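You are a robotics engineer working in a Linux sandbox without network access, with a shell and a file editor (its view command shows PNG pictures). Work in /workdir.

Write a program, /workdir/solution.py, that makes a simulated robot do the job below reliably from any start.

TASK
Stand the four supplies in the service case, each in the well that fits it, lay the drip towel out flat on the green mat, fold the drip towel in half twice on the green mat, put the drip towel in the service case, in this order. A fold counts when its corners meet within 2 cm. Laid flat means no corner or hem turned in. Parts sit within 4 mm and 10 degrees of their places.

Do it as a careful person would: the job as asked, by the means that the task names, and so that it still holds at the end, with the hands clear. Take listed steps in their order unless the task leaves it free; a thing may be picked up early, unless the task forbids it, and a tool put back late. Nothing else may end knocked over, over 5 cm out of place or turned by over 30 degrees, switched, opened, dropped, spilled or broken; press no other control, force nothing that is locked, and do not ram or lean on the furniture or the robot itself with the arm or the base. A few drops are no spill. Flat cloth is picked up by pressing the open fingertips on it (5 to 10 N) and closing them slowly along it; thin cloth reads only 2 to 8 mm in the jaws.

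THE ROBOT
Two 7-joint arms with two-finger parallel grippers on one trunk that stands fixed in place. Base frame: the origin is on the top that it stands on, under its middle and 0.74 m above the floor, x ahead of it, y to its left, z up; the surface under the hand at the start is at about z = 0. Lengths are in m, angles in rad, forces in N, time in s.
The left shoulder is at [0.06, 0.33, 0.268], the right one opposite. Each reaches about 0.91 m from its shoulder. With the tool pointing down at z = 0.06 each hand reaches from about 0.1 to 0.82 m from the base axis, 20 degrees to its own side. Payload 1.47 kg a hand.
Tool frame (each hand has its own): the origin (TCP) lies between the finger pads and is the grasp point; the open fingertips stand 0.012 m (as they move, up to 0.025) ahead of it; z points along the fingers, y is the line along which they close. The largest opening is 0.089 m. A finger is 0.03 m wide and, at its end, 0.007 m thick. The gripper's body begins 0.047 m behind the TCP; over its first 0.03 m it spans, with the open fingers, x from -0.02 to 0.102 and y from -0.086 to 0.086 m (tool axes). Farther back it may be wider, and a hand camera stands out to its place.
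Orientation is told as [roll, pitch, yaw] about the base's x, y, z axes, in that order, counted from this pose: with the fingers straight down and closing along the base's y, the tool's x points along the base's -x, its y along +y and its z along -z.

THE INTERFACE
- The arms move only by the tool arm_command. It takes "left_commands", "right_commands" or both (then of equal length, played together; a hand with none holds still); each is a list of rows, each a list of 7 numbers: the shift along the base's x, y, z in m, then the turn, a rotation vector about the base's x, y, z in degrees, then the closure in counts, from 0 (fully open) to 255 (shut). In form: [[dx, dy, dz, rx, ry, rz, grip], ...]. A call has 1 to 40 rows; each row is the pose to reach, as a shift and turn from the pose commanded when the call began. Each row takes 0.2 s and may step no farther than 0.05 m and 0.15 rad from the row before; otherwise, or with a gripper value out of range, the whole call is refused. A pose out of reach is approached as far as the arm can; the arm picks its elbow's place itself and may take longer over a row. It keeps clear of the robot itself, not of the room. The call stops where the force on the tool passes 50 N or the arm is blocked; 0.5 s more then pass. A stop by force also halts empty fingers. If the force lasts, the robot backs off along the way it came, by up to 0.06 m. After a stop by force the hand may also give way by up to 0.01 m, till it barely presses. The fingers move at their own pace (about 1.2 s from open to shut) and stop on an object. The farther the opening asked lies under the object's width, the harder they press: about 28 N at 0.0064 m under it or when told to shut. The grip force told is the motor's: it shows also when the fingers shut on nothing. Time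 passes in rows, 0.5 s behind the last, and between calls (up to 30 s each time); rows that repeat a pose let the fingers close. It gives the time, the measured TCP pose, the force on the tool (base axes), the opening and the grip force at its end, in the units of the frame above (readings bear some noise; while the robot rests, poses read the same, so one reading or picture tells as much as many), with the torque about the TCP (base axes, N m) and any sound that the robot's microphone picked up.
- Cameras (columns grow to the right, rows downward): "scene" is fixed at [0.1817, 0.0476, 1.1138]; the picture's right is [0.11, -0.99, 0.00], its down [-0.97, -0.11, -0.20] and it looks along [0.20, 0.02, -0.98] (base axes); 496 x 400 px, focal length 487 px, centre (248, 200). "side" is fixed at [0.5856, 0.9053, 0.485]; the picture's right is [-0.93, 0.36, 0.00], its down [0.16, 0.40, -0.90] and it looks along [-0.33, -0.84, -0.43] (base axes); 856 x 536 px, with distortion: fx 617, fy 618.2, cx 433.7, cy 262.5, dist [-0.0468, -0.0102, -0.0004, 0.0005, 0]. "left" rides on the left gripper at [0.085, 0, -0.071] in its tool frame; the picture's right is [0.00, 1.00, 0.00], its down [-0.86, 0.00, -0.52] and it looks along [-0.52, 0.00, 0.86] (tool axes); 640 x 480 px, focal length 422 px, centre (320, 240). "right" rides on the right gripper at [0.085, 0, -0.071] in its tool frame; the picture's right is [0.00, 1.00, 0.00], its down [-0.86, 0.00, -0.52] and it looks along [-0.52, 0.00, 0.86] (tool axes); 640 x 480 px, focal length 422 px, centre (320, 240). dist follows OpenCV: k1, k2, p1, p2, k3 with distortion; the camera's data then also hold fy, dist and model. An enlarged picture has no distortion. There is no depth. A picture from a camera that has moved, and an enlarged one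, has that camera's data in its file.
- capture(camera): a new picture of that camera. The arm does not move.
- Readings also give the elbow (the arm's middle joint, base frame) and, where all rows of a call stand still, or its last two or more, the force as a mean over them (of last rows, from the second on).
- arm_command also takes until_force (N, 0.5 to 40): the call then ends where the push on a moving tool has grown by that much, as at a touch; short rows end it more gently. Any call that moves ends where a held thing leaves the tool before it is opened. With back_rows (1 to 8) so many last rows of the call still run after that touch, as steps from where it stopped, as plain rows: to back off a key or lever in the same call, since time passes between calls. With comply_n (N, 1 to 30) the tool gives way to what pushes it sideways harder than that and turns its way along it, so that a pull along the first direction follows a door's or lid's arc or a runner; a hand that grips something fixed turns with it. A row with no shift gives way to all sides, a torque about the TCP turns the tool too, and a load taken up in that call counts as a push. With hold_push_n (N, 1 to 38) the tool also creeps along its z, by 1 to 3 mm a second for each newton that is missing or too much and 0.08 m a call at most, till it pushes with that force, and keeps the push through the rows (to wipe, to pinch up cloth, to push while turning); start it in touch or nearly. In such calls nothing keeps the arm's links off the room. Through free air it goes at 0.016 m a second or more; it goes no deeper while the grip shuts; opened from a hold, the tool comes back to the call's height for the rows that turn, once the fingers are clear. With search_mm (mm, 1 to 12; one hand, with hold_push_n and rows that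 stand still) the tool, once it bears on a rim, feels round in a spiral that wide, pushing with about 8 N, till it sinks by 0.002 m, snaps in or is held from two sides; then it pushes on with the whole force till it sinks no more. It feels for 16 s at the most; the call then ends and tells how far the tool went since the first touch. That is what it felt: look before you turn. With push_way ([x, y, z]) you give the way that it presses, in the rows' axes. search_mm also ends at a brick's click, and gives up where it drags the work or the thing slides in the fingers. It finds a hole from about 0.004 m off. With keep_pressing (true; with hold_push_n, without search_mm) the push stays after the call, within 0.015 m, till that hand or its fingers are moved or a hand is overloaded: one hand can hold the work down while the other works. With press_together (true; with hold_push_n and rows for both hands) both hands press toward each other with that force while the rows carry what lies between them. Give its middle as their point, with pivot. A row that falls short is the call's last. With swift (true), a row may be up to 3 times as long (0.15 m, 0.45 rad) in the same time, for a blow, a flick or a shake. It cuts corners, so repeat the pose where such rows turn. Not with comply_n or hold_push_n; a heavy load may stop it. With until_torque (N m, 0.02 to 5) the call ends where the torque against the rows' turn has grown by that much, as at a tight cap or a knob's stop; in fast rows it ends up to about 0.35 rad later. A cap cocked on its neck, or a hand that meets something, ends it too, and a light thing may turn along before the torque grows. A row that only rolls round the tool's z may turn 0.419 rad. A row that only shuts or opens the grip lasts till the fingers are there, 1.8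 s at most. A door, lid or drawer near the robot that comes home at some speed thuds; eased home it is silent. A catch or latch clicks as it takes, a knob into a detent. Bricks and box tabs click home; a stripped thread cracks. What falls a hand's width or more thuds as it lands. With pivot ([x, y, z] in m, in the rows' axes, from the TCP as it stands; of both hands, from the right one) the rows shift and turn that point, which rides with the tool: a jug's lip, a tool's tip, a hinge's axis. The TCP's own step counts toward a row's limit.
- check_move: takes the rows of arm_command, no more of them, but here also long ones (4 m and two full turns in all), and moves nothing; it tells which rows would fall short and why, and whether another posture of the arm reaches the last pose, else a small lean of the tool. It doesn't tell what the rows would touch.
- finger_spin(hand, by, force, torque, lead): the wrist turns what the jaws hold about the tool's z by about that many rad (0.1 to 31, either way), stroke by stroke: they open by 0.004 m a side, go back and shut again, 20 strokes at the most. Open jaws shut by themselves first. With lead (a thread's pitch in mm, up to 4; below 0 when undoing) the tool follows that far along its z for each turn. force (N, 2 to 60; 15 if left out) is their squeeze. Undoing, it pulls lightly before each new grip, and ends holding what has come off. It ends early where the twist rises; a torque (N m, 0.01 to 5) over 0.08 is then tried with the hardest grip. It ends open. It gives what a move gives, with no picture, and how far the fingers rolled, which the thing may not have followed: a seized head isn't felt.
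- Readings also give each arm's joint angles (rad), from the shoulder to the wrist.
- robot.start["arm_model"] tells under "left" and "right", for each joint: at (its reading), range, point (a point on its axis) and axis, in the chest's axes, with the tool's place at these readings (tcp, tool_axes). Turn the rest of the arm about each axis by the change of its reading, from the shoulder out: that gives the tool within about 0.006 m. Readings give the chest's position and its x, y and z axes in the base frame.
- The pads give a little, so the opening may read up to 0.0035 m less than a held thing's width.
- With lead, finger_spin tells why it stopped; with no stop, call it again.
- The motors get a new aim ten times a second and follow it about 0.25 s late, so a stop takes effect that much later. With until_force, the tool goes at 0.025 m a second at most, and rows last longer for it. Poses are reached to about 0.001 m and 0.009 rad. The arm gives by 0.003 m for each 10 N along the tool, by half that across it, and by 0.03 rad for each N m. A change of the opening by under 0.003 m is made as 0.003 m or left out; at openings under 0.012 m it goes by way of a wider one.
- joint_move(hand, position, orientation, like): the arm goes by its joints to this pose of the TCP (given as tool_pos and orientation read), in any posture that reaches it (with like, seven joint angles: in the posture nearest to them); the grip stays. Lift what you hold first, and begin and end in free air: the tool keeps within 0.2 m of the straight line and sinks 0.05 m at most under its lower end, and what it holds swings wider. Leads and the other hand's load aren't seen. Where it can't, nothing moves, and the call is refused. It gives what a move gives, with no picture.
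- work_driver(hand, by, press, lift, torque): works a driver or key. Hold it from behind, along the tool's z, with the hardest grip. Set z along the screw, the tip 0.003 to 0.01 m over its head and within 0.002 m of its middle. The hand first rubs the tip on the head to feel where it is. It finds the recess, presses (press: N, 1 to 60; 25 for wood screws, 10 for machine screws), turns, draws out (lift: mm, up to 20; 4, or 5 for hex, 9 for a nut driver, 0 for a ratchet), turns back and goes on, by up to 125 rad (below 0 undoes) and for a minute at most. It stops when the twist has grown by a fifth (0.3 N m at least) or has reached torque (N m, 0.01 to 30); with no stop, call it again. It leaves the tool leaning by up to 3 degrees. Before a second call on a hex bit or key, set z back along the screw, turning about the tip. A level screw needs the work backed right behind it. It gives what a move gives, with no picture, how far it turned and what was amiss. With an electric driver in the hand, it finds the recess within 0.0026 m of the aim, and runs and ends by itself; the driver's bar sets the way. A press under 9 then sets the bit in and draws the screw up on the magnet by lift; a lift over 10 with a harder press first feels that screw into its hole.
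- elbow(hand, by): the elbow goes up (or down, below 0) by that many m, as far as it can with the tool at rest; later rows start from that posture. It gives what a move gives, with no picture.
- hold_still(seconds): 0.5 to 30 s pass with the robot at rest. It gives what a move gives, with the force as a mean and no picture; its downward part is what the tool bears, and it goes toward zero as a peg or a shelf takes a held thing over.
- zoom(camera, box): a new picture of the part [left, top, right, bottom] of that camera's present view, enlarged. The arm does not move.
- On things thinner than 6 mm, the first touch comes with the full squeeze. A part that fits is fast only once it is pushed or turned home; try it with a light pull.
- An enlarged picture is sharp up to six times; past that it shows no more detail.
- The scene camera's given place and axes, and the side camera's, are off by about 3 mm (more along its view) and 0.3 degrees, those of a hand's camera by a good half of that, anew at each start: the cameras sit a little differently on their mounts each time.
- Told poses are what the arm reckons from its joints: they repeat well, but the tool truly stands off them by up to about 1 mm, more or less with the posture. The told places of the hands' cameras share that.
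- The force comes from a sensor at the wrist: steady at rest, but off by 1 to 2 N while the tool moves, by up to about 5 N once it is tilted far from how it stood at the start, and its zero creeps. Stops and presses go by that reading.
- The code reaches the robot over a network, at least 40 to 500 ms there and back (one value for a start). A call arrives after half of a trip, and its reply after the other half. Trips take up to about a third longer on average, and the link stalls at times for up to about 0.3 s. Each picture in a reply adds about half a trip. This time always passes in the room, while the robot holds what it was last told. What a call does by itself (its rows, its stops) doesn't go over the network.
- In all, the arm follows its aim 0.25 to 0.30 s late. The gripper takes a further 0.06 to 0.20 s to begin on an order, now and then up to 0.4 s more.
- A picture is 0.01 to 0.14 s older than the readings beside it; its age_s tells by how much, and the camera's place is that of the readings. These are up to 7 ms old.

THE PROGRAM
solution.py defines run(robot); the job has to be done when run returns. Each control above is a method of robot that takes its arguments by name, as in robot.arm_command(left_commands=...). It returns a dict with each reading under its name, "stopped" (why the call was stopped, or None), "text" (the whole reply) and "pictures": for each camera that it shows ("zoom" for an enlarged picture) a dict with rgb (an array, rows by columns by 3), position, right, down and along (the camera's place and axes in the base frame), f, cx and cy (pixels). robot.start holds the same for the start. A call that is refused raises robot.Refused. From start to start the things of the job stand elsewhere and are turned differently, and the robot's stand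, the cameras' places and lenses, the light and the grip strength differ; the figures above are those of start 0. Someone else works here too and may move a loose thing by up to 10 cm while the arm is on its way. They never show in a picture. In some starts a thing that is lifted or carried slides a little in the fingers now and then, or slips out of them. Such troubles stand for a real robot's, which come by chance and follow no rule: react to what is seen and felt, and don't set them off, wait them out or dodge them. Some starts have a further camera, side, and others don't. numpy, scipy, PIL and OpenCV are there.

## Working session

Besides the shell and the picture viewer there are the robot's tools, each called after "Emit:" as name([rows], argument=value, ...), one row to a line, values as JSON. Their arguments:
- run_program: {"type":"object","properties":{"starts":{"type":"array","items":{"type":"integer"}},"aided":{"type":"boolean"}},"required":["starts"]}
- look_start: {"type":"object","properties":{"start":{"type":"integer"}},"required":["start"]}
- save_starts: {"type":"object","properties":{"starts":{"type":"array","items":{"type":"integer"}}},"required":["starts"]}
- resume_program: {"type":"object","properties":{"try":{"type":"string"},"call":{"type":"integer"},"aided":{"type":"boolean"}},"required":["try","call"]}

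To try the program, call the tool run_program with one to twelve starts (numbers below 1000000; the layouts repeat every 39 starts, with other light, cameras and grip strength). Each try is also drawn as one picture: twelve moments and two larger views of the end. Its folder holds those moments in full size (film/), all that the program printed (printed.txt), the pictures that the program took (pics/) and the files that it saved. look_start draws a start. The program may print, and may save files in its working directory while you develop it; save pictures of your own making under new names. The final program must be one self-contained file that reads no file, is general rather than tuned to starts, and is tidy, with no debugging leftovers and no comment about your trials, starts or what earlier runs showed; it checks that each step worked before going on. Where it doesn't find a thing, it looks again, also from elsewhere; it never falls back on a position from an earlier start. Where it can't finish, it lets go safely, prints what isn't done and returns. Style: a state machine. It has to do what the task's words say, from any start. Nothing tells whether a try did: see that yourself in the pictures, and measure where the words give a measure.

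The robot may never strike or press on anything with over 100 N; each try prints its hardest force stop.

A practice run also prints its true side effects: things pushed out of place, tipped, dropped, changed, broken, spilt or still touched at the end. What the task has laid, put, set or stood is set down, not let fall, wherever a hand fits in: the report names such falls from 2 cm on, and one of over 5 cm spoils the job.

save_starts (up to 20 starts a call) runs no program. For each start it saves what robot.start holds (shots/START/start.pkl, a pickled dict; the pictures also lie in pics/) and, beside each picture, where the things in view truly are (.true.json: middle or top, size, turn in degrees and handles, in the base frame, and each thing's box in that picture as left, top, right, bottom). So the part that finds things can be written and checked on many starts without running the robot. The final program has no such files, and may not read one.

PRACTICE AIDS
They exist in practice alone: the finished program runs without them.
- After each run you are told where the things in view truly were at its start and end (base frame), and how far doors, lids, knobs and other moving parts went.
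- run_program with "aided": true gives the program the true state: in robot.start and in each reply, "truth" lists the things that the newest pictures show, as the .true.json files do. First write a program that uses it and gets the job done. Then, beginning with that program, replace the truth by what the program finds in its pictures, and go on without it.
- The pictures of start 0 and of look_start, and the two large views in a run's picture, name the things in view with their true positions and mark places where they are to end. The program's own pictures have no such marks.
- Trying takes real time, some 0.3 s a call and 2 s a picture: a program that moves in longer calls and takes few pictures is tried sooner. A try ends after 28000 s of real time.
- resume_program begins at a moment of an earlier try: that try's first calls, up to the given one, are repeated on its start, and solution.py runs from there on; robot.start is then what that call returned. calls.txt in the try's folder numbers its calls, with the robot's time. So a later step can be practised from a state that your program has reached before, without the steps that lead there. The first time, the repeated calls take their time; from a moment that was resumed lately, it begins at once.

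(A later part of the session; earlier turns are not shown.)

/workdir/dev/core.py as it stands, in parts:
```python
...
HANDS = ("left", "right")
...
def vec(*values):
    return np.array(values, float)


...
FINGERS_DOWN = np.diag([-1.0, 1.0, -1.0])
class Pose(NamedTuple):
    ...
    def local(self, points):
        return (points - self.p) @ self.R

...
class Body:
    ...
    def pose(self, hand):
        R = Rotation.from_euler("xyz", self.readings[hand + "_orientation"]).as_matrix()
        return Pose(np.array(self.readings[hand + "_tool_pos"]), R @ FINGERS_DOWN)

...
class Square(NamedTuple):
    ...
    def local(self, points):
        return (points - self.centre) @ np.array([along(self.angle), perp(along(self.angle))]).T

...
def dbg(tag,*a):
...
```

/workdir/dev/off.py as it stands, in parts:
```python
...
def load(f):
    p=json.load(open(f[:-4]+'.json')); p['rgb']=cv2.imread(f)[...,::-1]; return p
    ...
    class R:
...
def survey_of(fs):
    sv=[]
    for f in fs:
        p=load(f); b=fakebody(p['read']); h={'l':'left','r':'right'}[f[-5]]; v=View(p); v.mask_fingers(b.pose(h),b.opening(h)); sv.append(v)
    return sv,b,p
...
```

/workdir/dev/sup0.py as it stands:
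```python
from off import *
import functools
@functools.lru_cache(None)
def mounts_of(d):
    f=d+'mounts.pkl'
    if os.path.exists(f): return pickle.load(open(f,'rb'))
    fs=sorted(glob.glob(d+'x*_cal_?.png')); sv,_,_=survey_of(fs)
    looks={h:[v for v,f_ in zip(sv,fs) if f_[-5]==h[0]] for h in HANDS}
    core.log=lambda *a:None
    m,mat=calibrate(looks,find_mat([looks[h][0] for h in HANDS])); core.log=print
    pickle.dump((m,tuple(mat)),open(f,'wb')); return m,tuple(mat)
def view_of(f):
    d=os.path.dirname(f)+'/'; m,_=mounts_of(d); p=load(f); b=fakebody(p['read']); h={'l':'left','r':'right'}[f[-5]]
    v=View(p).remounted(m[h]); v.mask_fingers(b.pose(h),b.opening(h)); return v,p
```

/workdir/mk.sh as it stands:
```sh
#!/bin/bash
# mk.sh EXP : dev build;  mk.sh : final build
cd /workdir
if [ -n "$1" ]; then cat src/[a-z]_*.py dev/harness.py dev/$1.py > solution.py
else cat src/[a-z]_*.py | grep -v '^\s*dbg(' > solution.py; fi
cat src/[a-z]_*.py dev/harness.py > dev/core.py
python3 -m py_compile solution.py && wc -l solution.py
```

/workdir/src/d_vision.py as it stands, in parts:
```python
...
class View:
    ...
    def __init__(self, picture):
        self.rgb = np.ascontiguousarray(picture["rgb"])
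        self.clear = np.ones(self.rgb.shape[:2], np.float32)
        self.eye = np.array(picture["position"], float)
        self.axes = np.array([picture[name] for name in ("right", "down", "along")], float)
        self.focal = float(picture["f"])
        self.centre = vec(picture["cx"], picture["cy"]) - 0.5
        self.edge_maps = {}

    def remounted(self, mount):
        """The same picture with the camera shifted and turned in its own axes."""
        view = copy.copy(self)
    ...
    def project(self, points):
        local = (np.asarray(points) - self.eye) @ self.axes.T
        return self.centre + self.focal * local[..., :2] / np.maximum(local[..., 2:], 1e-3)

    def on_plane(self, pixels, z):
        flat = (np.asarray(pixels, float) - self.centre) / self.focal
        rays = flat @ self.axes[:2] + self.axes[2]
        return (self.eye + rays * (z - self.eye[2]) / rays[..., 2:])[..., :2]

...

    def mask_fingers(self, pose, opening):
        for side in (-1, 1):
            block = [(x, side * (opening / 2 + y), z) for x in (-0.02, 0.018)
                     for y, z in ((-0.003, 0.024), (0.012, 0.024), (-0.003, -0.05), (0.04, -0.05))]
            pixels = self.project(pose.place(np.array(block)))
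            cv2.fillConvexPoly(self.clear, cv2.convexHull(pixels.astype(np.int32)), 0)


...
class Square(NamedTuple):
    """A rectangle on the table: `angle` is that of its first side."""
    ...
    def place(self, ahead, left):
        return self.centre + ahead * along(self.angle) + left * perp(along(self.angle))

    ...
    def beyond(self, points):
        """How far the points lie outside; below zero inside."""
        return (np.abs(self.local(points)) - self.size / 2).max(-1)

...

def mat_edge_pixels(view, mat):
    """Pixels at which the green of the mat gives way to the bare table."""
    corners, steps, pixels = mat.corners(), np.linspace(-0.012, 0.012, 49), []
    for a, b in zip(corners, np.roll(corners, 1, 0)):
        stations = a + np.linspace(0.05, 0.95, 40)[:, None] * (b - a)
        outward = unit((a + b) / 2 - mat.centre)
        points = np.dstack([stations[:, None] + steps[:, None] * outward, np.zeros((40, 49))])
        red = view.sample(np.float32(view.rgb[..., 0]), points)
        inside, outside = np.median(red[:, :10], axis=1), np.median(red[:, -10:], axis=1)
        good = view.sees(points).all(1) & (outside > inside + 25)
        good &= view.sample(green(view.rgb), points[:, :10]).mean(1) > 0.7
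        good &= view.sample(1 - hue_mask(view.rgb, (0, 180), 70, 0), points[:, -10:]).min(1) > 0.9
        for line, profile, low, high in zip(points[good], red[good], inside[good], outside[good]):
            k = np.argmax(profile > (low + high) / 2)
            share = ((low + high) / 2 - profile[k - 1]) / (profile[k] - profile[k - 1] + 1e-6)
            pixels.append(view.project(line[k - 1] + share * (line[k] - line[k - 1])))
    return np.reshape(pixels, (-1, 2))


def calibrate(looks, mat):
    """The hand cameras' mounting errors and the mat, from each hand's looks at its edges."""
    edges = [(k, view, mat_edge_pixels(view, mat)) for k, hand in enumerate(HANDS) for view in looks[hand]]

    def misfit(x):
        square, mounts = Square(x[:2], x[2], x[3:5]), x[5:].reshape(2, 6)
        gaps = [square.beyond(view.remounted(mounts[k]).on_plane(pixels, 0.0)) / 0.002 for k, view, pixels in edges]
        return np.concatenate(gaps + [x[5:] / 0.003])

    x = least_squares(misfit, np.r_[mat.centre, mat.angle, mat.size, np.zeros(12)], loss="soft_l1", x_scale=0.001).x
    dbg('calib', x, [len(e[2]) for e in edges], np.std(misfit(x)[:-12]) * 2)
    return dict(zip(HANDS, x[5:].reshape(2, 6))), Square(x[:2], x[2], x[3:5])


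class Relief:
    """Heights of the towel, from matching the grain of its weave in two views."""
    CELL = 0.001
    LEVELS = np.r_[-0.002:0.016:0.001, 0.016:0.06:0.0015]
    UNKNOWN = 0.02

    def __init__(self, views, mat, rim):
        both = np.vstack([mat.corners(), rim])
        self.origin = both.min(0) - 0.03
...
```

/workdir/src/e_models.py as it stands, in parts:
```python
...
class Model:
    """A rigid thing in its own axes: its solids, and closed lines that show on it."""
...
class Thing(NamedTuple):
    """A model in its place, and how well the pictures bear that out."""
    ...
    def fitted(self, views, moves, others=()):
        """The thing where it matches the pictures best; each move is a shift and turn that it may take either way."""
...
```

View /workdir/dev/m0.png

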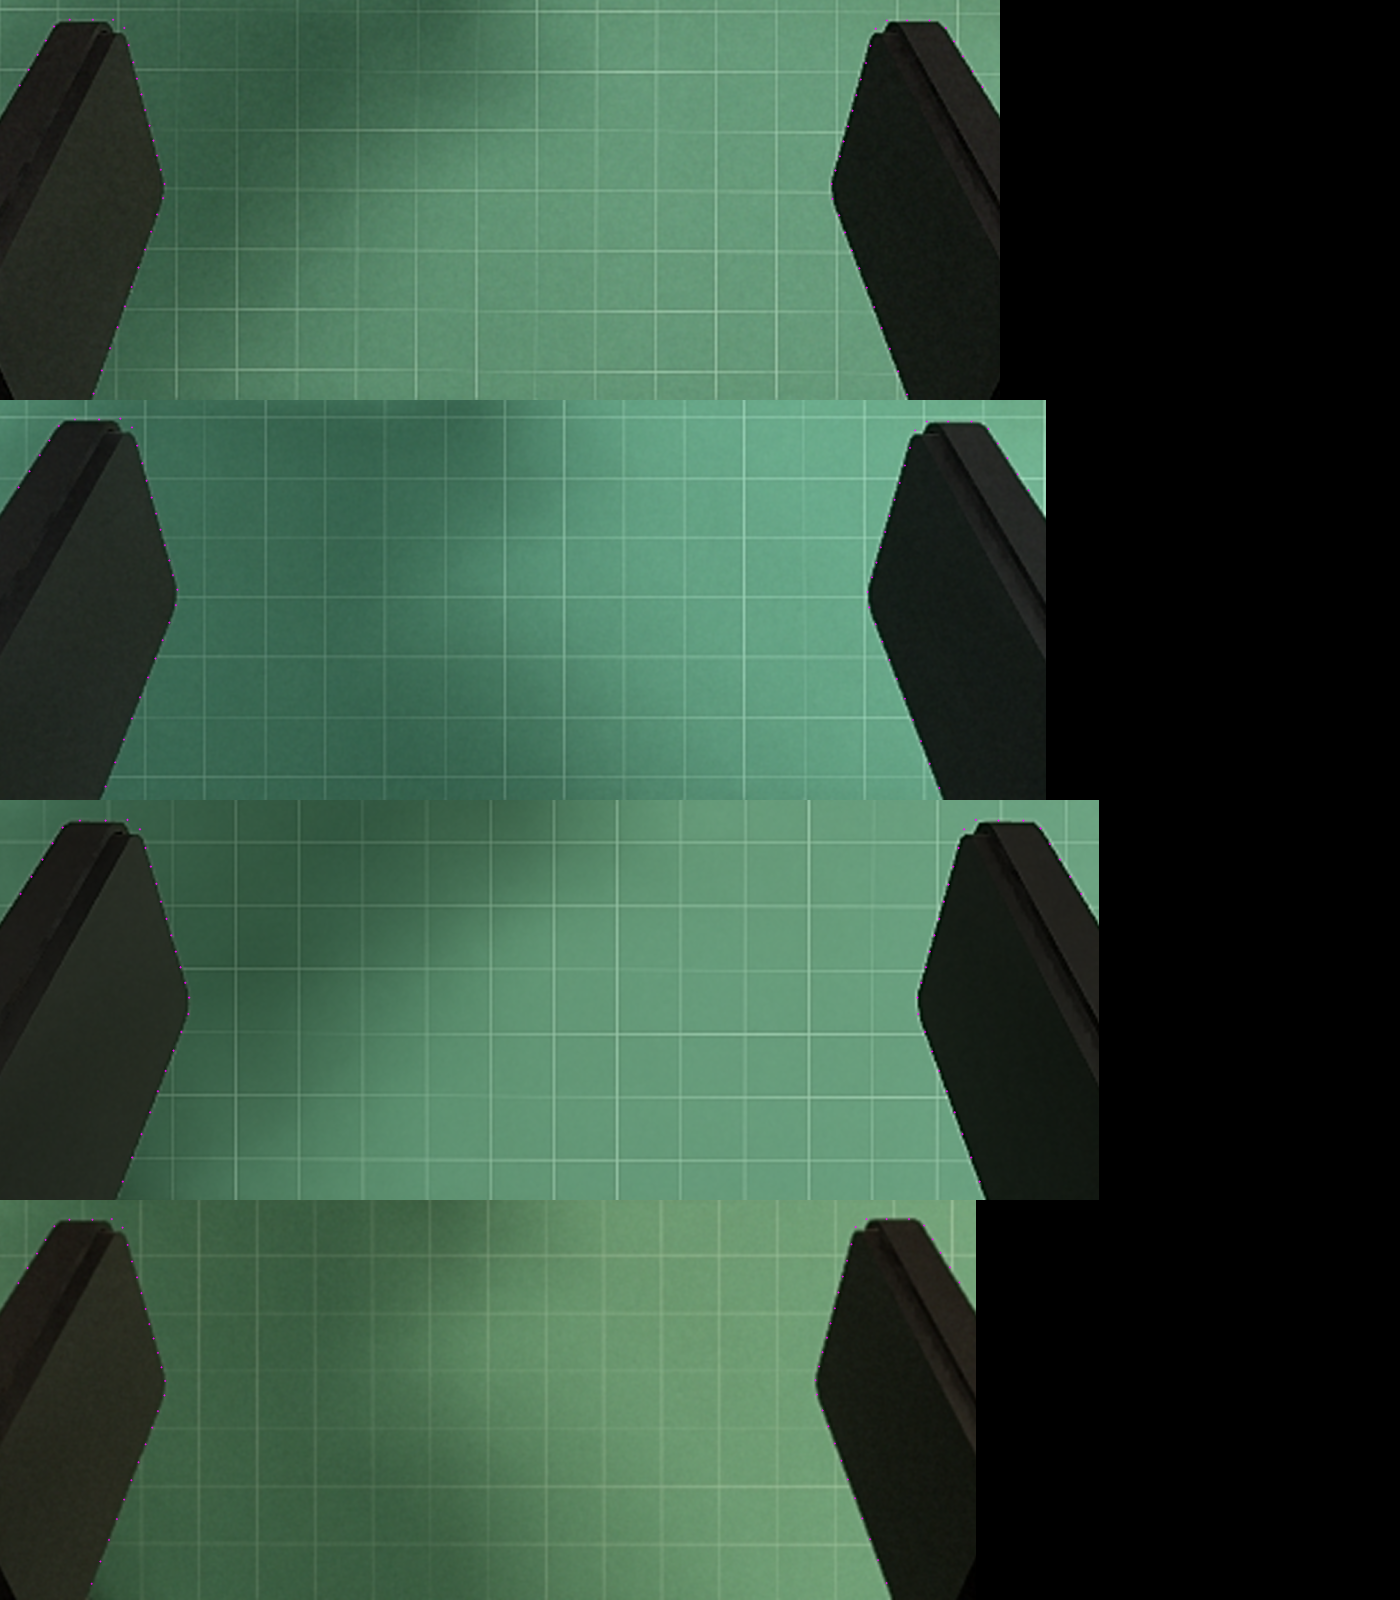

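```bash
cd /workdir; python3 - <<'E'
s=open('src/d_vision.py').read()
a=s.index("def mat_edge_pixels"); b=s.index("def calibrate"); c=s.index("class Relief")
edge=s[a:b]; s=s[:a]+s[c:]
s=s.replace('''        self.edge_maps = {}

    def remounted''','''        self.edge_maps = {}
        self.hand = None

    def remounted''')
s=s.replace('''    def mask_fingers(self, pose, opening):
''','''    def mask_fingers(self, pose, opening):
        self.hand = pose
''')
open('src/d_vision.py','w').write(s)
s=open('src/e_models.py').read().rstrip('\n')+'''


# ---------------------------------------------------------------- calibrating the hand cameras

FINGER_OUTLINE = np.array([(14.8, 51.7, -1), (14.8, 51.7, 11), (14.8, 44.3, 11), (-14.8, 44.3, 11), (-14.8, 44.3, -20)])
OPEN_FINGERS = Model([], [np.vstack([FINGER_OUTLINE, FINGER_OUTLINE[-2:0:-1]]) * (1, side, 1) / 1000 for side in (1, -1)])
FINGER_MARKS = np.array([(0, 0.046, 0.005), (0, -0.046, 0.005)])


def finger_pixels(view):
    """Where the picture of a hand camera shows the marks on the open fingers."""
    bare, axes = copy.copy(view), view.hand.R.T
    bare.clear = np.ones_like(view.clear)
    moves = [np.r_[0.007 * axis, 0, 0, 0] for axis in axes] + [np.r_[0, 0, 0, 0.012 * axes[2]]]
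    return view.project(Thing(OPEN_FINGERS, view.hand).fitted([bare], moves).pose.place(FINGER_MARKS))


'''+edge+'''def calibrate(looks, mat):
    """The hand cameras' mounting errors and the mat, from each hand's looks at its edges and at the fingers."""
    edges = [(k, view, mat_edge_pixels(view, mat)) for k, hand in enumerate(HANDS) for view in looks[hand]]
    fingers = [(k, view, finger_pixels(view)) for k, hand in enumerate(HANDS) for view in looks[hand]]

    def misfit(x):
        square, mounts = Square(x[:2], x[2], x[3:5]), x[5:].reshape(2, 6)
        gaps = [square.beyond(view.remounted(mounts[k]).on_plane(pixels, 0.0)) / 0.003 for k, view, pixels in edges]
        gaps += [(view.remounted(mounts[k]).project(view.hand.place(FINGER_MARKS)) - pixels).ravel() / 0.5
                 for k, view, pixels in fingers]
        return np.concatenate(gaps + [x[5:] / 0.003])

    x = least_squares(misfit, np.r_[mat.centre, mat.angle, mat.size, np.zeros(12)], loss="soft_l1", x_scale=0.001).x
    dbg('calib', x, [len(e[2]) for e in edges], np.round(misfit(x)[-36:-12], 1))
    return dict(zip(HANDS, x[5:].reshape(2, 6))), Square(x[:2], x[2], x[3:5])
'''
open('src/e_models.py','w').write(s)
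E
./mk.sh exp19; rm runs/028_start*/mounts.pkl; cd dev; sed -i 's/core.log=lambda \*a:None/core.log=print if os.environ.get("D") else lambda *a:None/' sup0.py; D=1 python3 sup4.py 028 bridge,dropper,bottle | cut -c1-260
```

```text
1828 solution.py
calib [ 0.371  0.014  0.001  0.419  0.419 -0.001 -0.    -0.005 -0.001  0.002 -0.001  0.     0.002  0.002 -0.003  0.001  0.   ] [109, 72, 69, 106, 92, 69] [ -1.9  -2.   -0.3  -1.7   0.3  -0.2  -0.5   0.9   0.8   1.4   0.8   0.9 -10.6  -7.2  -7.3  -7.1   6.7   0
0/ pitch 0.75 k0 e[-0.5  0.2] s0.71 | k1 e[-0.7 -1.4] s0.30 | k2 e[-0.   0.7] s0.27 case e[-0.5  0. ] s0.74
calib [ 0.369 -0.036  0.001  0.419  0.42   0.002 -0.001  0.001  0.003  0.003 -0.001  0.002  0.001 -0.003  0.004  0.001 -0.   ] [109, 86, 63, 102, 62, 61] [ 2.2  4.1 -0.2  3.8  0.6 -2.6  1.3 -1.6 -2.4 -0.1 -5.7 -0.  -0.7  9.   0.6  7.9 -5.1 -1.5 -9.9 -2.2  5.1 
10/ pitch -0.45 k0 e[ 2.1 -1.3] s0.54 | k1 e[ 2.9 -1.2] s0.32 | k2 e[ 2.7 -0.7] s0.39 case e[1. 0.] s0.56
calib [ 0.37   0.014 -0.004  0.419  0.418 -0.     0.001  0.003 -0.001  0.001  0.002 -0.    -0.     0.003 -0.004 -0.     0.001] [116, 88, 68, 114, 85, 66] [ 8.4  2.7  4.2  3.5  0.1 -4.7 -1.8 -4.2 -1.4 -0.  -0.3  0.  10.9 -0.1 17.8  0.1 -0.2 13.5  0.4 14.3 -7.1 
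14/ pitch -0.45 k0 e[ 0.7 -1.5] s0.57 | k1 e[ 2.  -1.1] s0.27 | k2 e[ 2.1 -1.1] s0.47 case e[ 1.9 -0.6] s0.57
calib [ 0.37  -0.085 -0.     0.419  0.419 -0.001  0.001 -0.001 -0.002  0.004 -0.002  0.     0.001 -0.004 -0.002  0.002 -0.004] [109, 89, 69, 102, 68, 68] [  0.4  -1.4   0.5  -3.1  -1.    2.1   1.1   1.6   0.2   0.9  -2.   -0.4  -4.3   6.8  -8.1   6.1  -0.  -10
17/ pitch 0.50 k0 e[-0.3 -0. ] s0.73 | k1 e[ 0.7 -0.2] s0.34 | k2 e[-0.2  0. ] s0.37 case e[-0.9 -0.7] s0.49
calib [ 0.371 -0.036  0.002  0.419  0.418 -0.    -0.    -0.001 -0.001 -0.004  0.002 -0.002  0.001  0.001 -0.004  0.001 -0.001] [116, 77, 69, 115, 94, 69] [ -0.3  -0.8  -0.1  -2.2  -0.7   0.1  -0.7  -0.3   2.1   1.7   0.6   1.6  -1.9 -14.1  -1.8 -15.8  13.8   0
2/ pitch 0.25 k0 e[ 0.2 -1.1] s0.65 | k1 e[ 0.6 -1. ] s0.54 | k2 e[ 0.8 -0.2] s0.46 case e[ 1.1 -0.4] s0.73
calib [ 0.371  0.014 -0.     0.419  0.42  -0.002  0.     0.001 -0.002  0.001  0.001 -0.001  0.002  0.    -0.003 -0.004  0.   ] [120, 96, 67, 114, 81, 67] [  5.8  -4.1   4.1  -3.4  -1.5   0.1  -4.    0.3   0.5   3.3  -0.9   1.3  -5.4 -16.4   0.9 -16.4  10.    1
21/ pitch 0.00 k0 e[ 1.  -0.1] s0.62 | k1 e[0.3 0.6] s0.55 | k2 e[2. 1.] s0.36 case e[1.3 0.6] s0.65
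calib [ 0.369  0.015  0.     0.419  0.419 -0.002  0.001  0.    -0.004 -0.    -0.001 -0.001 -0.001 -0.002 -0.001 -0.002  0.002] [100, 74, 67, 93, 71, 66] [ 1.1  2.3  0.8  1.8 -1.9 -3.8  0.3 -3.7  0.2  0.5 -1.8 -0.2  1.4  3.3  5.1  2.7 -8.   0.1 -8.1  0.1 -0.  -
24/ pitch 0.24 k0 e[ 1.2 -0.9] s0.61 | k1 e[ 2.1 -0.9] s0.45 | k2 e[ 0.1 -0.2] s0.40 case e[ 0.4 -0.5] s0.47
calib [ 0.37   0.064 -0.     0.419  0.419 -0.    -0.    -0.     0.001  0.001 -0.001 -0.    -0.003  0.001 -0.002 -0.002  0.002] [111, 75, 70, 107, 96, 70] [-0.6  6.1 -1.2  6.3  1.4 -2.4  0.6 -2.4 -0.1  0.2  0.3 -0.3  8.9  9.   4.7  7.2 -2.7 -0.3 -6.1  0.2 -0.3 
29/ pitch 0.75 k0 e[ 0.6 -0.7] s0.69 | k1 e[-0.  -0.4] s0.32 | k2 e[ 0.4 -1.7] s0.17 case e[ 0.2 -0.3] s0.75
calib [ 0.369  0.015  0.001  0.419  0.42  -0.    -0.    -0.002 -0.    -0.001  0.001  0.002 -0.002  0.004  0.004  0.     0.   ] [90, 71, 65, 94, 66, 65] [ -0.7   0.9   1.2   0.7   1.   -0.3   0.2  -0.5  -0.1  -0.3  -2.   -0.1   0.    9.1   0.2   8.9  -7.5  -0. 
35/ pitch -0.45 k0 e[ 0.7 -0.4] s0.54 | k1 e[ 3.2 -0.9] s0.28 | k2 e[ 1.6 -1.3] s0.47 case e[ 0.4 -0.6] s0.58
calib [ 0.321  0.065 -0.     0.419  0.42  -0.001 -0.     0.001 -0.001  0.001 -0.002  0.     0.001 -0.002 -0.001  0.001 -0.   ] [120, 81, 71, 116, 89, 68] [-0.1 -4.4 -0.2 -4.8 -1.1  4.4  2.9  4.1  0.5 -0.1 -0.4  0.5 -9.1 -3.1 -5.9 -4.  10.2  0.3 10.6 -0.2 -0.1 
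38/ pitch 0.75 k0 e[0.9 0.8] s0.71 | k1 e[0.9 2.2] s0.21 | k2 e[0.1 0.1] s0.22 case e[0. 0.] s0.00
calib [ 0.371  0.015 -0.001  0.419  0.419 -0.     0.     0.003  0.001  0.002 -0.003  0.001  0.     0.001 -0.002  0.001 -0.001] [108, 88, 71, 101, 71, 53] [ -2.7  -1.6  -0.5  -2.1  -0.1   0.8  -0.4   0.2   3.8   0.4   1.4   0.8 -10.4  -0.8 -10.3  -0.6  10.3  -0
4/ pitch 0.75 k0 e[-0.4 -0.1] s0.71 | k1 e[0.5 0.7] s0.22 | k2 e[ 0.5 -0.7] s0.28 case e[0. 0.] s0.00
calib [ 0.37  -0.034 -0.001  0.419  0.42   0.002  0.002  0.003  0.001 -0.002  0.    -0.001 -0.002 -0.     0.002  0.001  0.   ] [117, 78, 67, 115, 86, 66] [ 1.3 -0.1  2.9  0.4 -0.4 -0.4  0.5  0.6 -3.1  0.2 -1.9 -0.8 10.5 -0.1 16.1 -0.4 -2.4 13.2 -0.4 13.5  0.2 
9/ pitch 0.75 k0 e[ 0.5 -0.1] s0.66 | k1 e[0.3 0.1] s0.24 | k2 e[0.5 0.7] s0.22 case e[-0.   0.4] s0.68
0/ pitch 0.75 k0 e[0.  0.4] s0.68 | k1 e[-0.   0.1] s0.57 | k2 e[0.2 0.6] s0.60 case e[-0.2 -0.6] s0.59
10/ pitch -0.00 k0 e[-0.9  0.2] s0.56 | k1 e[-1.1 -0.2] s0.35 | k2 e[-1.2  0.3] s0.33 case e[-0.7 -0.1] s0.55
14/ pitch 0.25 k0 e[ 0.8 -1.4] s0.56 | k1 e[ 0.5 -1. ] s0.37 | k2 e[ 0.2 -1.3] s0.33 case e[-0.1 -0.6] s0.65
17/ pitch -0.00 k0 e[-0.1  0.3] s0.57 | k1 e[-1.5  0.6] s0.39 | k2 e[-1.3  0.5] s0.38 case e[-0.7 -1.1] s0.59
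2/ 
21/ pitch 0.00 k0 e[-0.8  0.1] s0.54 | k1 e[-2.5  0.5] s0.34 | k2 e[-1.   0.2] s0.41 case e[-0.5  0.2] s0.73
24/ pitch -0.01 k0 e[-0.1 -0.7] s0.55 | k1 e[ 0.2 -0.4] s0.52 | k2 e[-1.2  0. ] s0.30 case e[0. 0.] s0.00
29/ pitch 0.75 k0 e[-0.9 -0.7] s0.68 | k1 e[-0.5 -0.6] s0.58 | k2 e[-0.1 -0.2] s0.60 case e[-0.4 -0.5] s0.60
35/ pitch 0.25 k0 e[-1.1  0.6] s0.57 | k1 e[-1.3  0.3] s0.38 | k2 e[-1.  -0.5] s0.43 case e[-0.1 -0.1] s0.52
38/ pitch 0.25 k0 e[-0.8  0.8] s0.53 | k1 e[-1.   0.7] s0.37 | k2 e[-0.2  0.2] s0.33 case e[ 0.4 -0.4] s0.51
4/ 
9/ pitch 0.75 k0 e[ 0.7 -0.1] s0.59 | k1 e[ 0.5 -0.4] s0.49 | k2 e[0.5 0.2] s0.49 case e[1.  0.6] s0.55
0/ pitch 0.75 k0 e[0.6 0. ] s0.64 | k1 e[0.1 0.2] s0.63 | k2 e[0.1 0.4] s0.66 case e[0.6 0.9] s0.38
10/ pitch -0.00 k0 e[ 0.1 -1.4] s0.54 | k1 e[-0.7 -0.9] s0.37 | k2 e[-1.1 -0.4] s0.40 case e[ 0.6 -1.5] s0.35
14/ pitch -0.00 k0 e[0.9 0.9] s0.48 | k1 e[0.1 0.1] s0.39 | k2 e[0.6 0.2] s0.42 case e[ 0.2 -0. ] s0.49
17/ 
2/ 
21/ pitch -0.00 k0 e[-0.7  0. ] s0.59 | k1 e[-2.2  0.5] s0.35 | k2 e[-0.9  0.3] s0.40 case e[-1.1  0.1] s0.63
24/ pitch -0.00 k0 e[-0.4  0.2] s0.50 | k1 e[-1.3  0.3] s0.39 | k2 e[-0.8  0.5] s0.38 case e[ 0.3 -0.4] s0.64
29/ pitch -0.45 k0 e[-0.4  0.4] s0.48 | k1 e[1.8 0.2] s0.28 | k2 e[0.9 0.4] s0.32 case e[-0.2  0.3] s0.43
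35/ pitch 0.25 k0 e[-0.9  0.4] s0.60 | k1 e[-1.3  1. ] s0.48 | k2 e[-1.4 -0.2] s0.46 case e[-0.  -0.6] s0.42
38/ pitch -0.00 k0 e[-0.3 -0.5] s0.59 | k1 e[-1.8 -0. ] s0.40 | k2 e[-0.8 -1. ] s0.45 case e[-0.1 -0.2] s0.50
4/ 
9/ pitch 0.50 k0 e[-0.6  0. ] s0.51 | k1 e[-0.1 -0.5] s0.41 | k2 e[0.2 0.2] s0.40 case e[0.2 0.5] s0.34
```

```bash
cd /workdir/dev; cat > fin2.py <<'E'
from sup0 import *
for S in (0,9,14):
    for h in 'lr':
        fs=sorted(glob.glob(f'/workdir/runs/028_start{S}/x*_cal_{h}.png')); sv,_,_=survey_of(fs)
        for v in sv:
            bare, axes = copy.copy(v), v.hand.R.T; bare.clear = np.ones_like(v.clear)
            moves = [np.r_[0.007 * axis, 0, 0, 0] for axis in axes] + [np.r_[0, 0, 0, 0.012 * axes[2]]]
            F=Thing(OPEN_FINGERS, v.hand).fitted([bare], moves)
            print(S,h,round(F.score,2),v.hand.local(F.pose.p)*1000,v.project(F.pose.place(FINGER_MARKS)).ravel(),v.project(v.hand.place(FINGER_MARKS)).ravel(),v.hand.local(v.eye)*1000)
E
python3 fin2.py
```

```text
0 l 0.74 [-2.966  1.605  3.52 ] [496.151 367.19  153.421 367.599] [497.328 369.722 140.243 370.164] [ 84.801   0.134 -70.688]
0 l 0.75 [-3.039  1.489  3.944] [496.053 367.086 153.408 367.246] [498.394 370.589 140.076 371.169] [ 85.054   0.085 -69.947]
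0 l 0.67 [-2.835  1.341  3.91 ] [496.267 367.193 153.603 367.138] [498.859 371.492 140.973 371.058] [ 85.1    -0.253 -70.134]
0 r 0.76 [ 1.576  1.187 -1.55 ] [501.84  367.849 137.766 367.499] [493.692 367.23  136.779 367.263] [ 84.599   0.78  -70.714]
0 r 0.73 [ 2.288 -0.985 -1.051] [501.887 367.995 138.178 367.692] [502.246 371.022 145.482 370.764] [ 85.056  -0.855 -70.69 ]
0 r 0.7 [ 2.844  0.072 -0.272] [502.006 367.735 138.226 367.003] [498.977 374.235 140.919 374.327] [ 85.677  -0.259 -69.752]
9 l 0.72 [ 3.889 -2.264 -1.612] [495.969 365.795 126.983 365.741] [499.233 371.514 141.798 371.506] [ 85.218  -0.405 -70.256]
9 l 0.74 [ 3.815 -1.992 -1.558] [496.096 365.662 126.935 365.23 ] [498.533 371.258 140.612 371.146] [ 84.864   0.15  -70.353]
9 l 0.63 [ 3.818 -1.721 -1.621] [496.415 365.812 127.093 365.537] [497.498 371.658 139.632 370.765] [ 85.094   0.175 -70.149]
9 r 0.73 [-1.189 -0.508 -1.454] [500.735 374.99  142.888 374.83 ] [501.652 367.376 145.881 367.197] [ 84.633  -1.4   -71.214]
9 r 0.7 [-0.124  1.407 -0.165] [500.896 375.513 142.811 375.004] [495.339 374.537 137.502 374.291] [ 85.815   0.73  -69.73 ]
9 r 0.65 [-2.223  1.365 -0.676] [500.885 375.058 142.889 374.554] [496.587 366.709 136.694 366.705] [ 83.508   0.715 -70.457]
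14 l 0.73 [ 1.761 -0.446 -1.315] [501.465 371.402 136.046 370.671] [499.993 371.47  141.451 372.112] [ 84.909  -0.425 -70.095]
14 l 0.77 [ 1.209  0.444 -2.03 ] [501.416 371.674 136.503 370.649] [495.929 368.131 138.951 368.323] [ 84.663   0.506 -70.701]
14 l 0.68 [ 2.037  0.43  -2.05 ] [501.509 371.635 136.212 370.839] [495.294 370.366 139.404 370.563] [ 85.469   0.242 -70.591]
14 r 0.7 [ 2.156 -1.839 -3.924] [502.81  376.668 132.453 375.845] [502.429 370.049 147.277 369.737] [ 85.617  -1.781 -70.692]
14 r 0.65 [ 2.92  -0.026 -2.421] [503.104 376.472 132.556 375.831] [497.273 376.432 138.986 376.579] [ 85.983   0.51  -69.551]
14 r 0.63 [ 1.21   0.815 -3.558] [502.704 376.548 132.638 375.798] [493.552 368.102 136.01  368.729] [ 84.545   1.216 -70.6  ]
```

```bash
cd /workdir/dev; cat > fin3.py <<'E'
from sup0 import *
import collections
G=collections.defaultdict(list)
for f in glob.glob('/workdir/runs/028_start*/x*_[lr].json'):
    p=json.load(open(f)); h={'l':'left','r':'right'}[f[-6]]; r=p['read']
    H=Pose(np.array(r[h+'_tool_pos']),Rotation.from_euler('xyz',r[h+'_orientation']).as_matrix()@FINGERS_DOWN)
    G[f.split('_')[-2]+h].append(np.r_[H.local(np.array(p['position'])),np.array(p['along'])@H.R,np.array(p['right'])@H.R]*1000)
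for k,v in G.items(): print(k,len(v),np.mean(v,0).round(2),np.std(v,0).round(2))
print(p.keys(),p['age_s'],p['position'],r)
E
python3 fin3.py; grep -E "^  #" ../runs/028_start9/log.txt | head -14 | cut -c1-200
```

```text
surveyleft 103 [  85.02   -0.1   -70.33 -516.92    0.33  856.03    0.3  1000.     -0.18] [0.31 0.33 0.25 1.14 1.74 0.68 1.05 0.02 1.78]
calleft 36 [  84.96   -0.05  -70.38 -517.54    0.25  855.66    0.38  999.99   -0.07] [0.32 0.29 0.26 1.04 0.87 0.64 1.13 0.04 1.01]
bottleleft 50 [  84.98   -0.05  -70.34 -516.83    0.23  856.09    0.36 1000.     -0.05] [0.31 0.3  0.23 0.78 1.25 0.48 0.86 0.04 1.36]
bridgeleft 42 [  84.97    0.01  -70.39 -517.28   -0.23  855.83    0.13 1000.02    0.34] [0.32 0.32 0.24 1.01 0.88 0.61 0.76 0.03 0.94]
tubleft 33 [  85.06   -0.07  -70.46 -516.94    0.19  856.03   -0.07  999.99   -0.28] [0.35 0.3  0.22 0.94 0.95 0.57 0.6  0.03 1.13]
dropperleft 37 [  85.      0.14  -70.46 -517.18   -0.43  855.88    0.15 1000.01    0.59] [0.32 0.32 0.26 0.81 1.04 0.49 0.97 0.04 1.06]
calright 36 [  84.96   -0.07  -70.31 -517.38    0.57  855.76    0.55 1000.01   -0.32] [0.72 0.85 0.56 1.04 1.18 0.64 1.32 0.03 1.06]
dict_keys(['position', 'right', 'down', 'along', 'f', 'cx', 'cy', 'age_s', 'truth', 'read']) 0.126 [0.434, 0.0258, 0.3094] {'time_s': 30.1, 'left_tool_pos': [0.4196, 0.5198, 0.3596], 'left_orientation': [-0.302, 0.305, 1.557], 'left_wrist_force': [-0.3, 0.1, -0.8], 'left_torque': [-0.05, -0.11, 0.03], 'left_width': 0.0889, 'left_grip_force': 0.2, 'left_joint angles': [1.025, -1.189, -0.963, 2.007, -0.679, 1.555, -1.377], 'left_elbow': [-0.0389, 0.5749, 0.405], 'right_tool_pos': [0.3958, 0.0259, 0.2052], 'right_orientation': [0.0, 0.544, -3.14], 'right_wrist_force': [0.5, -0.1, 0.4], 'right_torque': [0.0, 0.11, 0.02], 'right_width':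 0.0889, 'right_grip_force': 0.0, 'right_joint angles': [1.335, -0.086, -0.379, 2.318, -0.757, 0.716, 1.489], 'right_elbow': [0.0841, -0.312, 0.564]}
  #1 [2.8/3] joint  dq=0.03 | l [0.395 0.154 0.39 ] [0.07 0.83 1.62] F=[-0.4 -0.2 -0.1] w=0.0888 g=0.0 q=[ 1.4 -1.  -0.9  2.3 -0.   1.1 -1. ]  
  #2 [5.4/6] joint  dq=0.03 | r [ 0.395 -0.215  0.389] [-0.06  0.84 -1.62] F=[-1.8  0.8  1.8] w=0.0888 g=0.0 q=[ 1.2 -1.  -0.9  2.3  0.1  1.2 -1.1]  
  #3 x001_cal_l
  #4 x002_cal_r
  #5 [7.7/11] joint  dq=0.26 | r [ 0.42  -0.521  0.36 ] [ 0.3   0.31 -1.55] F=[-0.2 -0.5  0.7] w=0.0888 g=0.1 q=[ 1.  -1.2 -1.   2.  -0.7  1.6 -1.4]  
  #6 [12.2/16] joint  dq=0.01 | l [ 0.425 -0.05   0.342] [-0.14  0.4  -1.63] F=[-0.3  0.1  0.1] w=0.0888 g=0.1 q=[ 1.1  0.7 -0.4  0.7  0.   2.1  2.3]  
  #7 x003_cal_l
  #8 [15.1/20] joint  dq=0.01 | l [ 0.412 -0.031  0.206] [-0.    0.55 -3.14] F=[-0.2 -0.2 -0.1] w=0.0888 g=0.1 q=[ 1.1 -0.  -0.2  2.3 -0.7  0.7  1.4]  
  #9 x004_cal_l
  #10 [20.4/27] joint  dq=0.05 | l [0.42 0.52 0.36] [-0.3   0.3   1.55] F=[-0.4 -0.1 -0.2] w=0.0888 g=0.0 q=[-0.8 -0.3  0.1  2.   0.5  1.4 -2.4]  
  #11 [25.4/33] joint  dq=0.01 | r [ 0.424 -0.011  0.342] [0.15 0.4  1.63] F=[ 0.2  0.4 -0.7] w=0.0888 g=0.0 q=[ 1.1  0.4 -0.4  1.2 -0.1  1.9  2.2]  
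  #12 x005_cal_r
  #13 [28.0/38] joint  dq=0.05 | r [ 0.412 -0.03   0.206] [-0.    0.54 -3.14] F=[-0.3  0.1 -0.2] w=0.0888 g=0.0 q=[ 1.  -0.2 -0.2  2.4 -0.8  0.6  1.4]  
  #14 x006_cal_r
```

```bash
cd /workdir/dev; cat > fin3.py <<'E'
from sup0 import *
import collections
G=collections.defaultdict(list)
for f in sorted(glob.glob('/workdir/runs/028_start*/x*_cal_[lr].json')):
    p=json.load(open(f)); h={'l':'left','r':'right'}[f[-6]]; r=p['read']
    H=Pose(np.array(r[h+'_tool_pos']),Rotation.from_euler('xyz',r[h+'_orientation']).as_matrix()@FINGERS_DOWN)
    G[f.split('/')[-1][:4]+h].append(1000*np.r_[p['position'][2],H.place(vec(0.085,0,-0.0704))[2],p['position'][0],H.place(vec(0.085,0,-0.0704))[0]])
for k,v in G.items(): print(k,len(v),np.mean(v,0).round(2),np.std(v,0).round(2))
print(np.array(G['x002right']).T)
E
python3 fin3.py; python3 - <<'E'
import json,glob
for s in (2,):
  for f in sorted(glob.glob(f'/workdir/runs/028_start{s}/x*_l.json')):
    p=json.load(open(f)); r=p['read']; print(f[-20:],r['time_s'],r['right_tool_pos'],r['right_orientation'],r['left_tool_pos'],p['position'])
E
```

```text
x001left 12 [499.48 499.5  400.03 399.95] [0.31 0.19 0.46 0.37]
x002right 12 [499.39 499.33 399.99 400.09] [0.25 0.44 0.85 0.42]
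x003left 12 [439.37 439.34 429.52 429.45] [ 0.26  0.31 21.31 21.28]
x004left 12 [309.53 309.69 439.48 439.41] [ 0.24  0.37 21.4  21.43]
x005right 12 [439.2  439.42 429.53 429.45] [ 0.3   0.43 20.98 21.37]
x006right 12 [309.35 309.5  439.52 439.45] [ 0.28  0.3  21.1  21.43]
[[499.4   499.4   499.5   499.7   499.8   499.5   499.5   499.6   499.    499.1   499.    499.2  ]
 [499.539 499.163 498.733 500.012 500.096 499.16  499.06  499.925 498.922 499.304 499.216 498.866]
 [400.9   399.4   399.5   400.3   400.6   400.6   399.3   399.1   399.6   401.1   401.1   398.4  ]
 [400.127 399.786 401.234 399.58  399.685 400.194 400.168 400.131 400.425 399.917 400.058 399.783]]
art2/x001_cal_l.json 5.6 [0.3919, -0.226, 0.3901] [-0.105, 0.834, -1.653] [0.3922, 0.1429, 0.3897] [0.3999, 0.1383, 0.4998]
art2/x003_cal_l.json 12.7 [0.4197, -0.5195, 0.3598] [0.302, 0.307, -1.556] [0.4116, -0.0609, 0.3418] [0.4249, -0.0107, 0.4394]
art2/x004_cal_l.json 15.5 [0.4197, -0.5194, 0.3598] [0.302, 0.307, -1.556] [0.3993, -0.0412, 0.2052] [0.4357, -0.0406, 0.3094]
2/x007_survey_l.json 35.3 [0.42, -0.5203, 0.36] [0.298, 0.298, -1.553] [0.3998, 0.3387, 0.3591] [0.3999, 0.2936, 0.4595]
2/x008_bridge_l.json 41.9 [0.4201, -0.52, 0.36] [0.298, 0.3, -1.553] [0.5547, 0.2533, 0.1198] [0.6093, 0.2188, 0.2092]
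2/x009_bridge_l.json 46.8 [0.4202, -0.5199, 0.36] [0.298, 0.3, -1.553] [0.554, 0.2536, 0.0496] [0.6078, 0.2179, 0.1389]
2/x010_bridge_l.json 50.6 [0.4202, -0.5198, 0.36] [0.298, 0.3, -1.553] [0.4015, 0.3567, 0.0884] [0.386, 0.2943, 0.1777]
2/x011_survey_l.json 67.3 [0.42, -0.5202, 0.3601] [0.298, 0.3, -1.553] [0.3999, 0.3389, 0.3587] [0.4003, 0.2942, 0.4595]
2/x012_survey_l.json 70.4 [0.42, -0.5202, 0.3601] [0.298, 0.3, -1.553] [0.3999, 0.3391, 0.3588] [0.4004, 0.2944, 0.4596]
2/x013_survey_l.json 73.4 [0.42, -0.5202, 0.3601] [0.298, 0.3, -1.553] [0.3999, 0.339, 0.3587] [0.4004, 0.2943, 0.4595]
```

```bash
cd /workdir; grep -iE "leaflet" -o -h runs/028_start9/*.json runs/028_start9/*.txt | sort | uniq -c; python3 - <<'E'
import json,glob
for f in sorted(glob.glob('/workdir/runs/028_start9/x*.json')):
    p=json.load(open(f)); t=[t for t in p['truth'] if 'leaflet' in t['name']]
    if t: print(f[-22:],t[0])
for S in range(39):
    o=[t for f in glob.glob(f'/workdir/shots/{S}/pics/*.true.json') for t in json.load(open(f))['things'] if 'leaflet' in t['name']]
    if o: print(S,o[0].get('centre'),end='; ')
E
grep -E "^  #|SETBACK|STOOD" runs/028_start9/log.txt | cut -c1-170 | sed -n '95,165p'
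```

```text
11 [0.101, 0.885, 0.133]; 34 [0.101, 0.885, 0.133]; 37 [0.101, 0.885, 0.133];   #92 [202.0/339] joint  dq=0.00 | l [0.401 0.34  0.359] [-0.    0.46  1.57] F=[-0.8  0.1  0.2] w=0.0292 g=0.1 q=[-1.7  1.3  2.3  2.1 -0.6  1.7 -0.9]  
  #93 [203.8/341] arm_c1  | l [0.401 0.34  0.359] [0.   0.46 1.57] F=[-0.8  0.1  0.1] w=0.0884 g=0.0 q=[-1.7  1.3  2.3  2.1 -0.6  1.7 -0.9]  
  #94 x028_survey_l
  #95 [207.5/349] joint  dq=0.02 | l [0.5   0.303 0.26 ] [0.01 0.44 1.57] F=[-0.8 -0.2  0.9] w=0.0884 g=0.0 q=[-1.5  1.1  1.9  2.  -0.6  1.4 -1. ]  
  #96 x029_survey_l
  #97 [211.4/355] joint  dq=0.01 | l [0.382 0.302 0.281] [0.2  0.43 1.65] F=[-0.7 -0.3  0.5] w=0.0884 g=0.0 q=[-1.8  1.1  2.1  2.3 -0.4  1.5 -0.9]  
  #98 x030_survey_l
  #99 [213.3/359] joint  dq=0.02 | l [0.451 0.192 0.28 ] [0.   0.44 1.57] F=[-0.7 -0.1  0. ] w=0.0884 g=0.0 q=[-1.6  0.9  2.   2.2 -0.5  1.2 -0.9]  
  #100 x031_survey_l
  #101 [225.7/380] joint  dq=0.03 | l [0.513 0.348 0.192] [-0.   0.5  0. ] F=[-0.7  0.1  0.4] w=0.0884 g=0.0 q=[-2.3 -0.9  1.8  1.6  0.6  1.8  2.6]  
  #102 [227.0/382] arm_c3  | l [0.513 0.348 0.132] [-0.   0.5  0. ] F=[-0.5 -0.1  0.3] w=0.044 g=0.1 q=[-2.3 -0.9  1.9  1.6  0.7  1.7  2.6]  
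  #103 x032_bottle_l
  #104 [230.7/388] arm_c8 {'until_force': 5.0} | l [0.512 0.348 0.062] [0.01 0.5  0.  ] F=[-0.6 -0.1  0.8] w=0.044 g=0.0 q=[-2.3 -1.   1.9  1.7  0.8  1.6  2.6]  
  #105 [232.1/389] arm_c1  | l [0.512 0.348 0.063] [0.01 0.5  0.  ] F=[-0.8  0.   1. ] w=0.028 g=27.7 q=[-2.3 -1.   1.9  1.7  0.8  1.6  2.6]  
  #106 x033_bottle_l
  #107 [233.6/392] arm_c2  | l [0.512 0.348 0.1  ] [0.01 0.5  0.  ] F=[-0.5  0.2 -0.1] w=0.028 g=27.4 q=[-2.3 -1.   1.9  1.7  0.7  1.7  2.6]  
  #108 [236.8/398] arm_c13  | l [0.224 0.419 0.1  ] [0.  0.5 0.5] F=[-0.7  0.   0.3] w=0.0276 g=27.5 q=[-1.7 -0.9  1.3  2.7  0.7  1.5  2.5]  
  #109 x034_bottle_l
  #110 [238.1/401] arm_c2  | l [0.223 0.419 0.084] [-0.01  0.5   0.51] F=[-0.9  0.2  0.4] w=0.0276 g=28.3 q=[-1.8 -0.9  1.3  2.7  0.7  1.4  2.5]  
  #111 [241.0/406] arm_c13 {'until_force': 4.0} | l [0.223 0.419 0.066] [0.   0.5  0.51] F=[-0.6 -0.2  1.1] w=0.0276 g=28.0 q=[-1.8 -0.9  1.4  2.7  0.7  1.4  2.5] STOP st
  #112 [242.2/407] arm_c1  | l [0.223 0.419 0.066] [0.   0.5  0.51] F=[-0.4 -0.2  0.6] w=0.0364 g=0.2 q=[-1.8 -0.9  1.4  2.7  0.7  1.4  2.5]  
  #113 [243.4/409] arm_c3  | l [0.223 0.419 0.111] [0.   0.5  0.51] F=[-0.5 -0.2  0. ] w=0.0364 g=0.1 q=[-1.7 -0.9  1.2  2.7  0.6  1.5  2.5]  
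  #114 [245.8/412] arm_c5  | l [0.367 0.385 0.191] [-0.    0.5   0.25] F=[-0.4  0.1  0.7] w=0.0364 g=0.1 q=[-1.8 -0.8  1.4  2.2  0.6  1.7  2.6]  
STOOD inhibitor bottle
  #115 [253.0/421] joint  dq=0.10 | l [0.401 0.34  0.358] [0.   0.46 1.57] F=[-1.   0.   0.3] w=0.0364 g=0.1 q=[-1.  -0.5  0.5  2.1  0.6  1.7 -2.1]  
  #116 [254.6/423] arm_c1  | l [0.401 0.34  0.358] [0.   0.46 1.57] F=[-1.1  0.   0.3] w=0.0888 g=0.1 q=[-1.  -0.5  0.5  2.1  0.6  1.7 -2.1]  
  #117 x035_survey_l
  #118 [258.4/430] joint  dq=0.05 | l [0.501 0.302 0.259] [0.01 0.43 1.58] F=[-0.9  0.2  0.2] w=0.0888 g=0.0 q=[-1.  -0.1  0.8  2.1  0.5  1.3 -1.9]  
  #119 x036_survey_l
  #120 [261.6/436] joint  dq=0.00 | l [0.382 0.302 0.281] [0.2  0.43 1.66] F=[-0.4  0.   0.5] w=0.0888 g=0.0 q=[-1.  -0.5  0.6  2.2  0.6  1.6 -2. ]  
  #121 x037_survey_l
  #122 [265.2/442] joint  dq=0.02 | l [0.451 0.192 0.28 ] [0.   0.44 1.57] F=[-0.5 -0.1  0.4] w=0.0888 g=0.1 q=[-0.6 -0.3  0.6  2.2  0.7  1.3 -1.8]  
  #123 x038_survey_l
  #124 [268.7/448] joint  dq=0.07 | l [0.451 0.473 0.28 ] [-0.    0.44  1.57] F=[-0.9  0.4  0.4] w=0.0888 g=0.0 q=[-1.1 -0.   0.5  1.9  0.4  1.5 -2.2]  
  #125 x039_survey_l
SETBACK the service case is not in view
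  #126 [271.6/454] arm_c1  | l [0.452 0.472 0.28 ] [0.   0.44 1.57] F=[-0.6  0.1  0.3] w=0.0888 g=0.0 q=[-1.1 -0.   0.5  1.9  0.4  1.5 -2.2]  
  #127 [272.4/455] arm_c1  | l [0.452 0.472 0.28 ] [0.   0.44 1.57] F=[-0.8 -0.2  0.1] w=0.0888 g=0.0 q=[-1.1 -0.   0.5  1.9  0.4  1.5 -2.2]  
  #128 [274.2/457] joint  dq=0.01 | l [0.401 0.34  0.359] [0.   0.45 1.57] F=[-0.8 -0.1  0.3] w=0.0888 g=0.1 q=[-1.1 -0.5  0.5  2.1  0.6  1.7 -2.1]  
  #129 x040_survey_l
  #130 [277.7/463] joint  dq=0.05 | l [0.501 0.303 0.26 ] [0.01 0.43 1.57] F=[-0.7  0.2  0.7] w=0.0888 g=0.0 q=[-1.  -0.1  0.8  2.1  0.5  1.3 -1.9]  
  #131 x041_survey_l
  #132 [281.4/469] joint  dq=0.03 | l [0.382 0.302 0.281] [0.19 0.44 1.66] F=[-0.9  0.3  0.6] w=0.0888 g=0.0 q=[-1.  -0.5  0.6  2.2  0.6  1.6 -2. ]  
  #133 x042_survey_l
  #134 [285.2/475] joint  dq=0.04 | l [0.45  0.192 0.28 ] [0.   0.44 1.57] F=[-1.  -0.1  0.5] w=0.0888 g=0.1 q=[-0.6 -0.3  0.6  2.2  0.7  1.3 -1.8]  
  #135 x043_survey_l
  #136 [289.4/482] joint  dq=0.10 | l [0.452 0.47  0.28 ] [0.   0.44 1.57] F=[-0.9  0.2  0.5] w=0.0888 g=0.0 q=[-1.1 -0.   0.5  1.9  0.4  1.5 -2.2]  
  #137 x044_survey_l
SETBACK the service case is not in view
  #138 [292.4/488] arm_c1  | l [0.451 0.472 0.279] [0.   0.44 1.57] F=[-1.   0.   0.7] w=0.0888 g=0.1 q=[-1.1 -0.   0.5  1.9  0.4  1.5 -2.2]  
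  #139 [293.2/489] arm_c1  | l [0.451 0.472 0.279] [0.   0.44 1.57] F=[-0.8 -0.2  0.8] w=0.0888 g=0.1 q=[-1.1 -0.   0.5  1.9  0.4  1.5 -2.2]  
  #140 [294.9/493] joint  dq=0.03 | l [0.401 0.341 0.359] [0.   0.45 1.57] F=[-0.8  0.1  0.2] w=0.0888 g=0.1 q=[-1.1 -0.5  0.5  2.1  0.6  1.7 -2.1]  
  #141 x045_survey_l
  #142 [298.4/500] joint  dq=0.06 | l [0.5   0.303 0.259] [0.01 0.44 1.58] F=[-0.9  0.1  0.3] w=0.0888 g=0.1 q=[-1.  -0.1  0.8  2.1  0.5  1.3 -1.9]  
  #143 x046_survey_l
  #144 [301.7/508] joint  dq=0.02 | l [0.382 0.302 0.281] [0.19 0.43 1.66] F=[-0.5 -0.2  0.3] w=0.0888 g=0.0 q=[-1.  -0.5  0.6  2.2  0.6  1.6 -2. ]  
  #145 x047_survey_l
  #146 [305.4/514] joint  dq=0.03 | l [0.451 0.192 0.279] [0.   0.44 1.57] F=[-0.8  0.4  0.3] w=0.0888 g=0.1 q=[-0.6 -0.3  0.6  2.2  0.7  1.3 -1.8]  
  #147 x048_survey_l
  #148 [309.9/521] joint  dq=0.07 | l [0.451 0.471 0.28 ] [-0.    0.44  1.57] F=[-0.8  0.1  0.1] w=0.0888 g=0.0 q=[-1.1 -0.1  0.5  2.   0.4  1.5 -2.2]  
  #149 x049_survey_l
SETBACK the service case is not in view
  #150 [313.1/527] arm_c1  | l [0.451 0.472 0.28 ] [-0.    0.44  1.57] F=[-0.9  0.2  0.4] w=0.0888 g=0.0 q=[-1.1 -0.1  0.5  2.   0.4  1.5 -2.2]  
  #151 [313.9/528] arm_c1  | l [0.451 0.472 0.28 ] [-0.    0.44  1.57] F=[-0.7  0.1  0.4] w=0.0888 g=0.0 q=[-1.1 -0.1  0.5  2.   0.4  1.5 -2.2]  
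```

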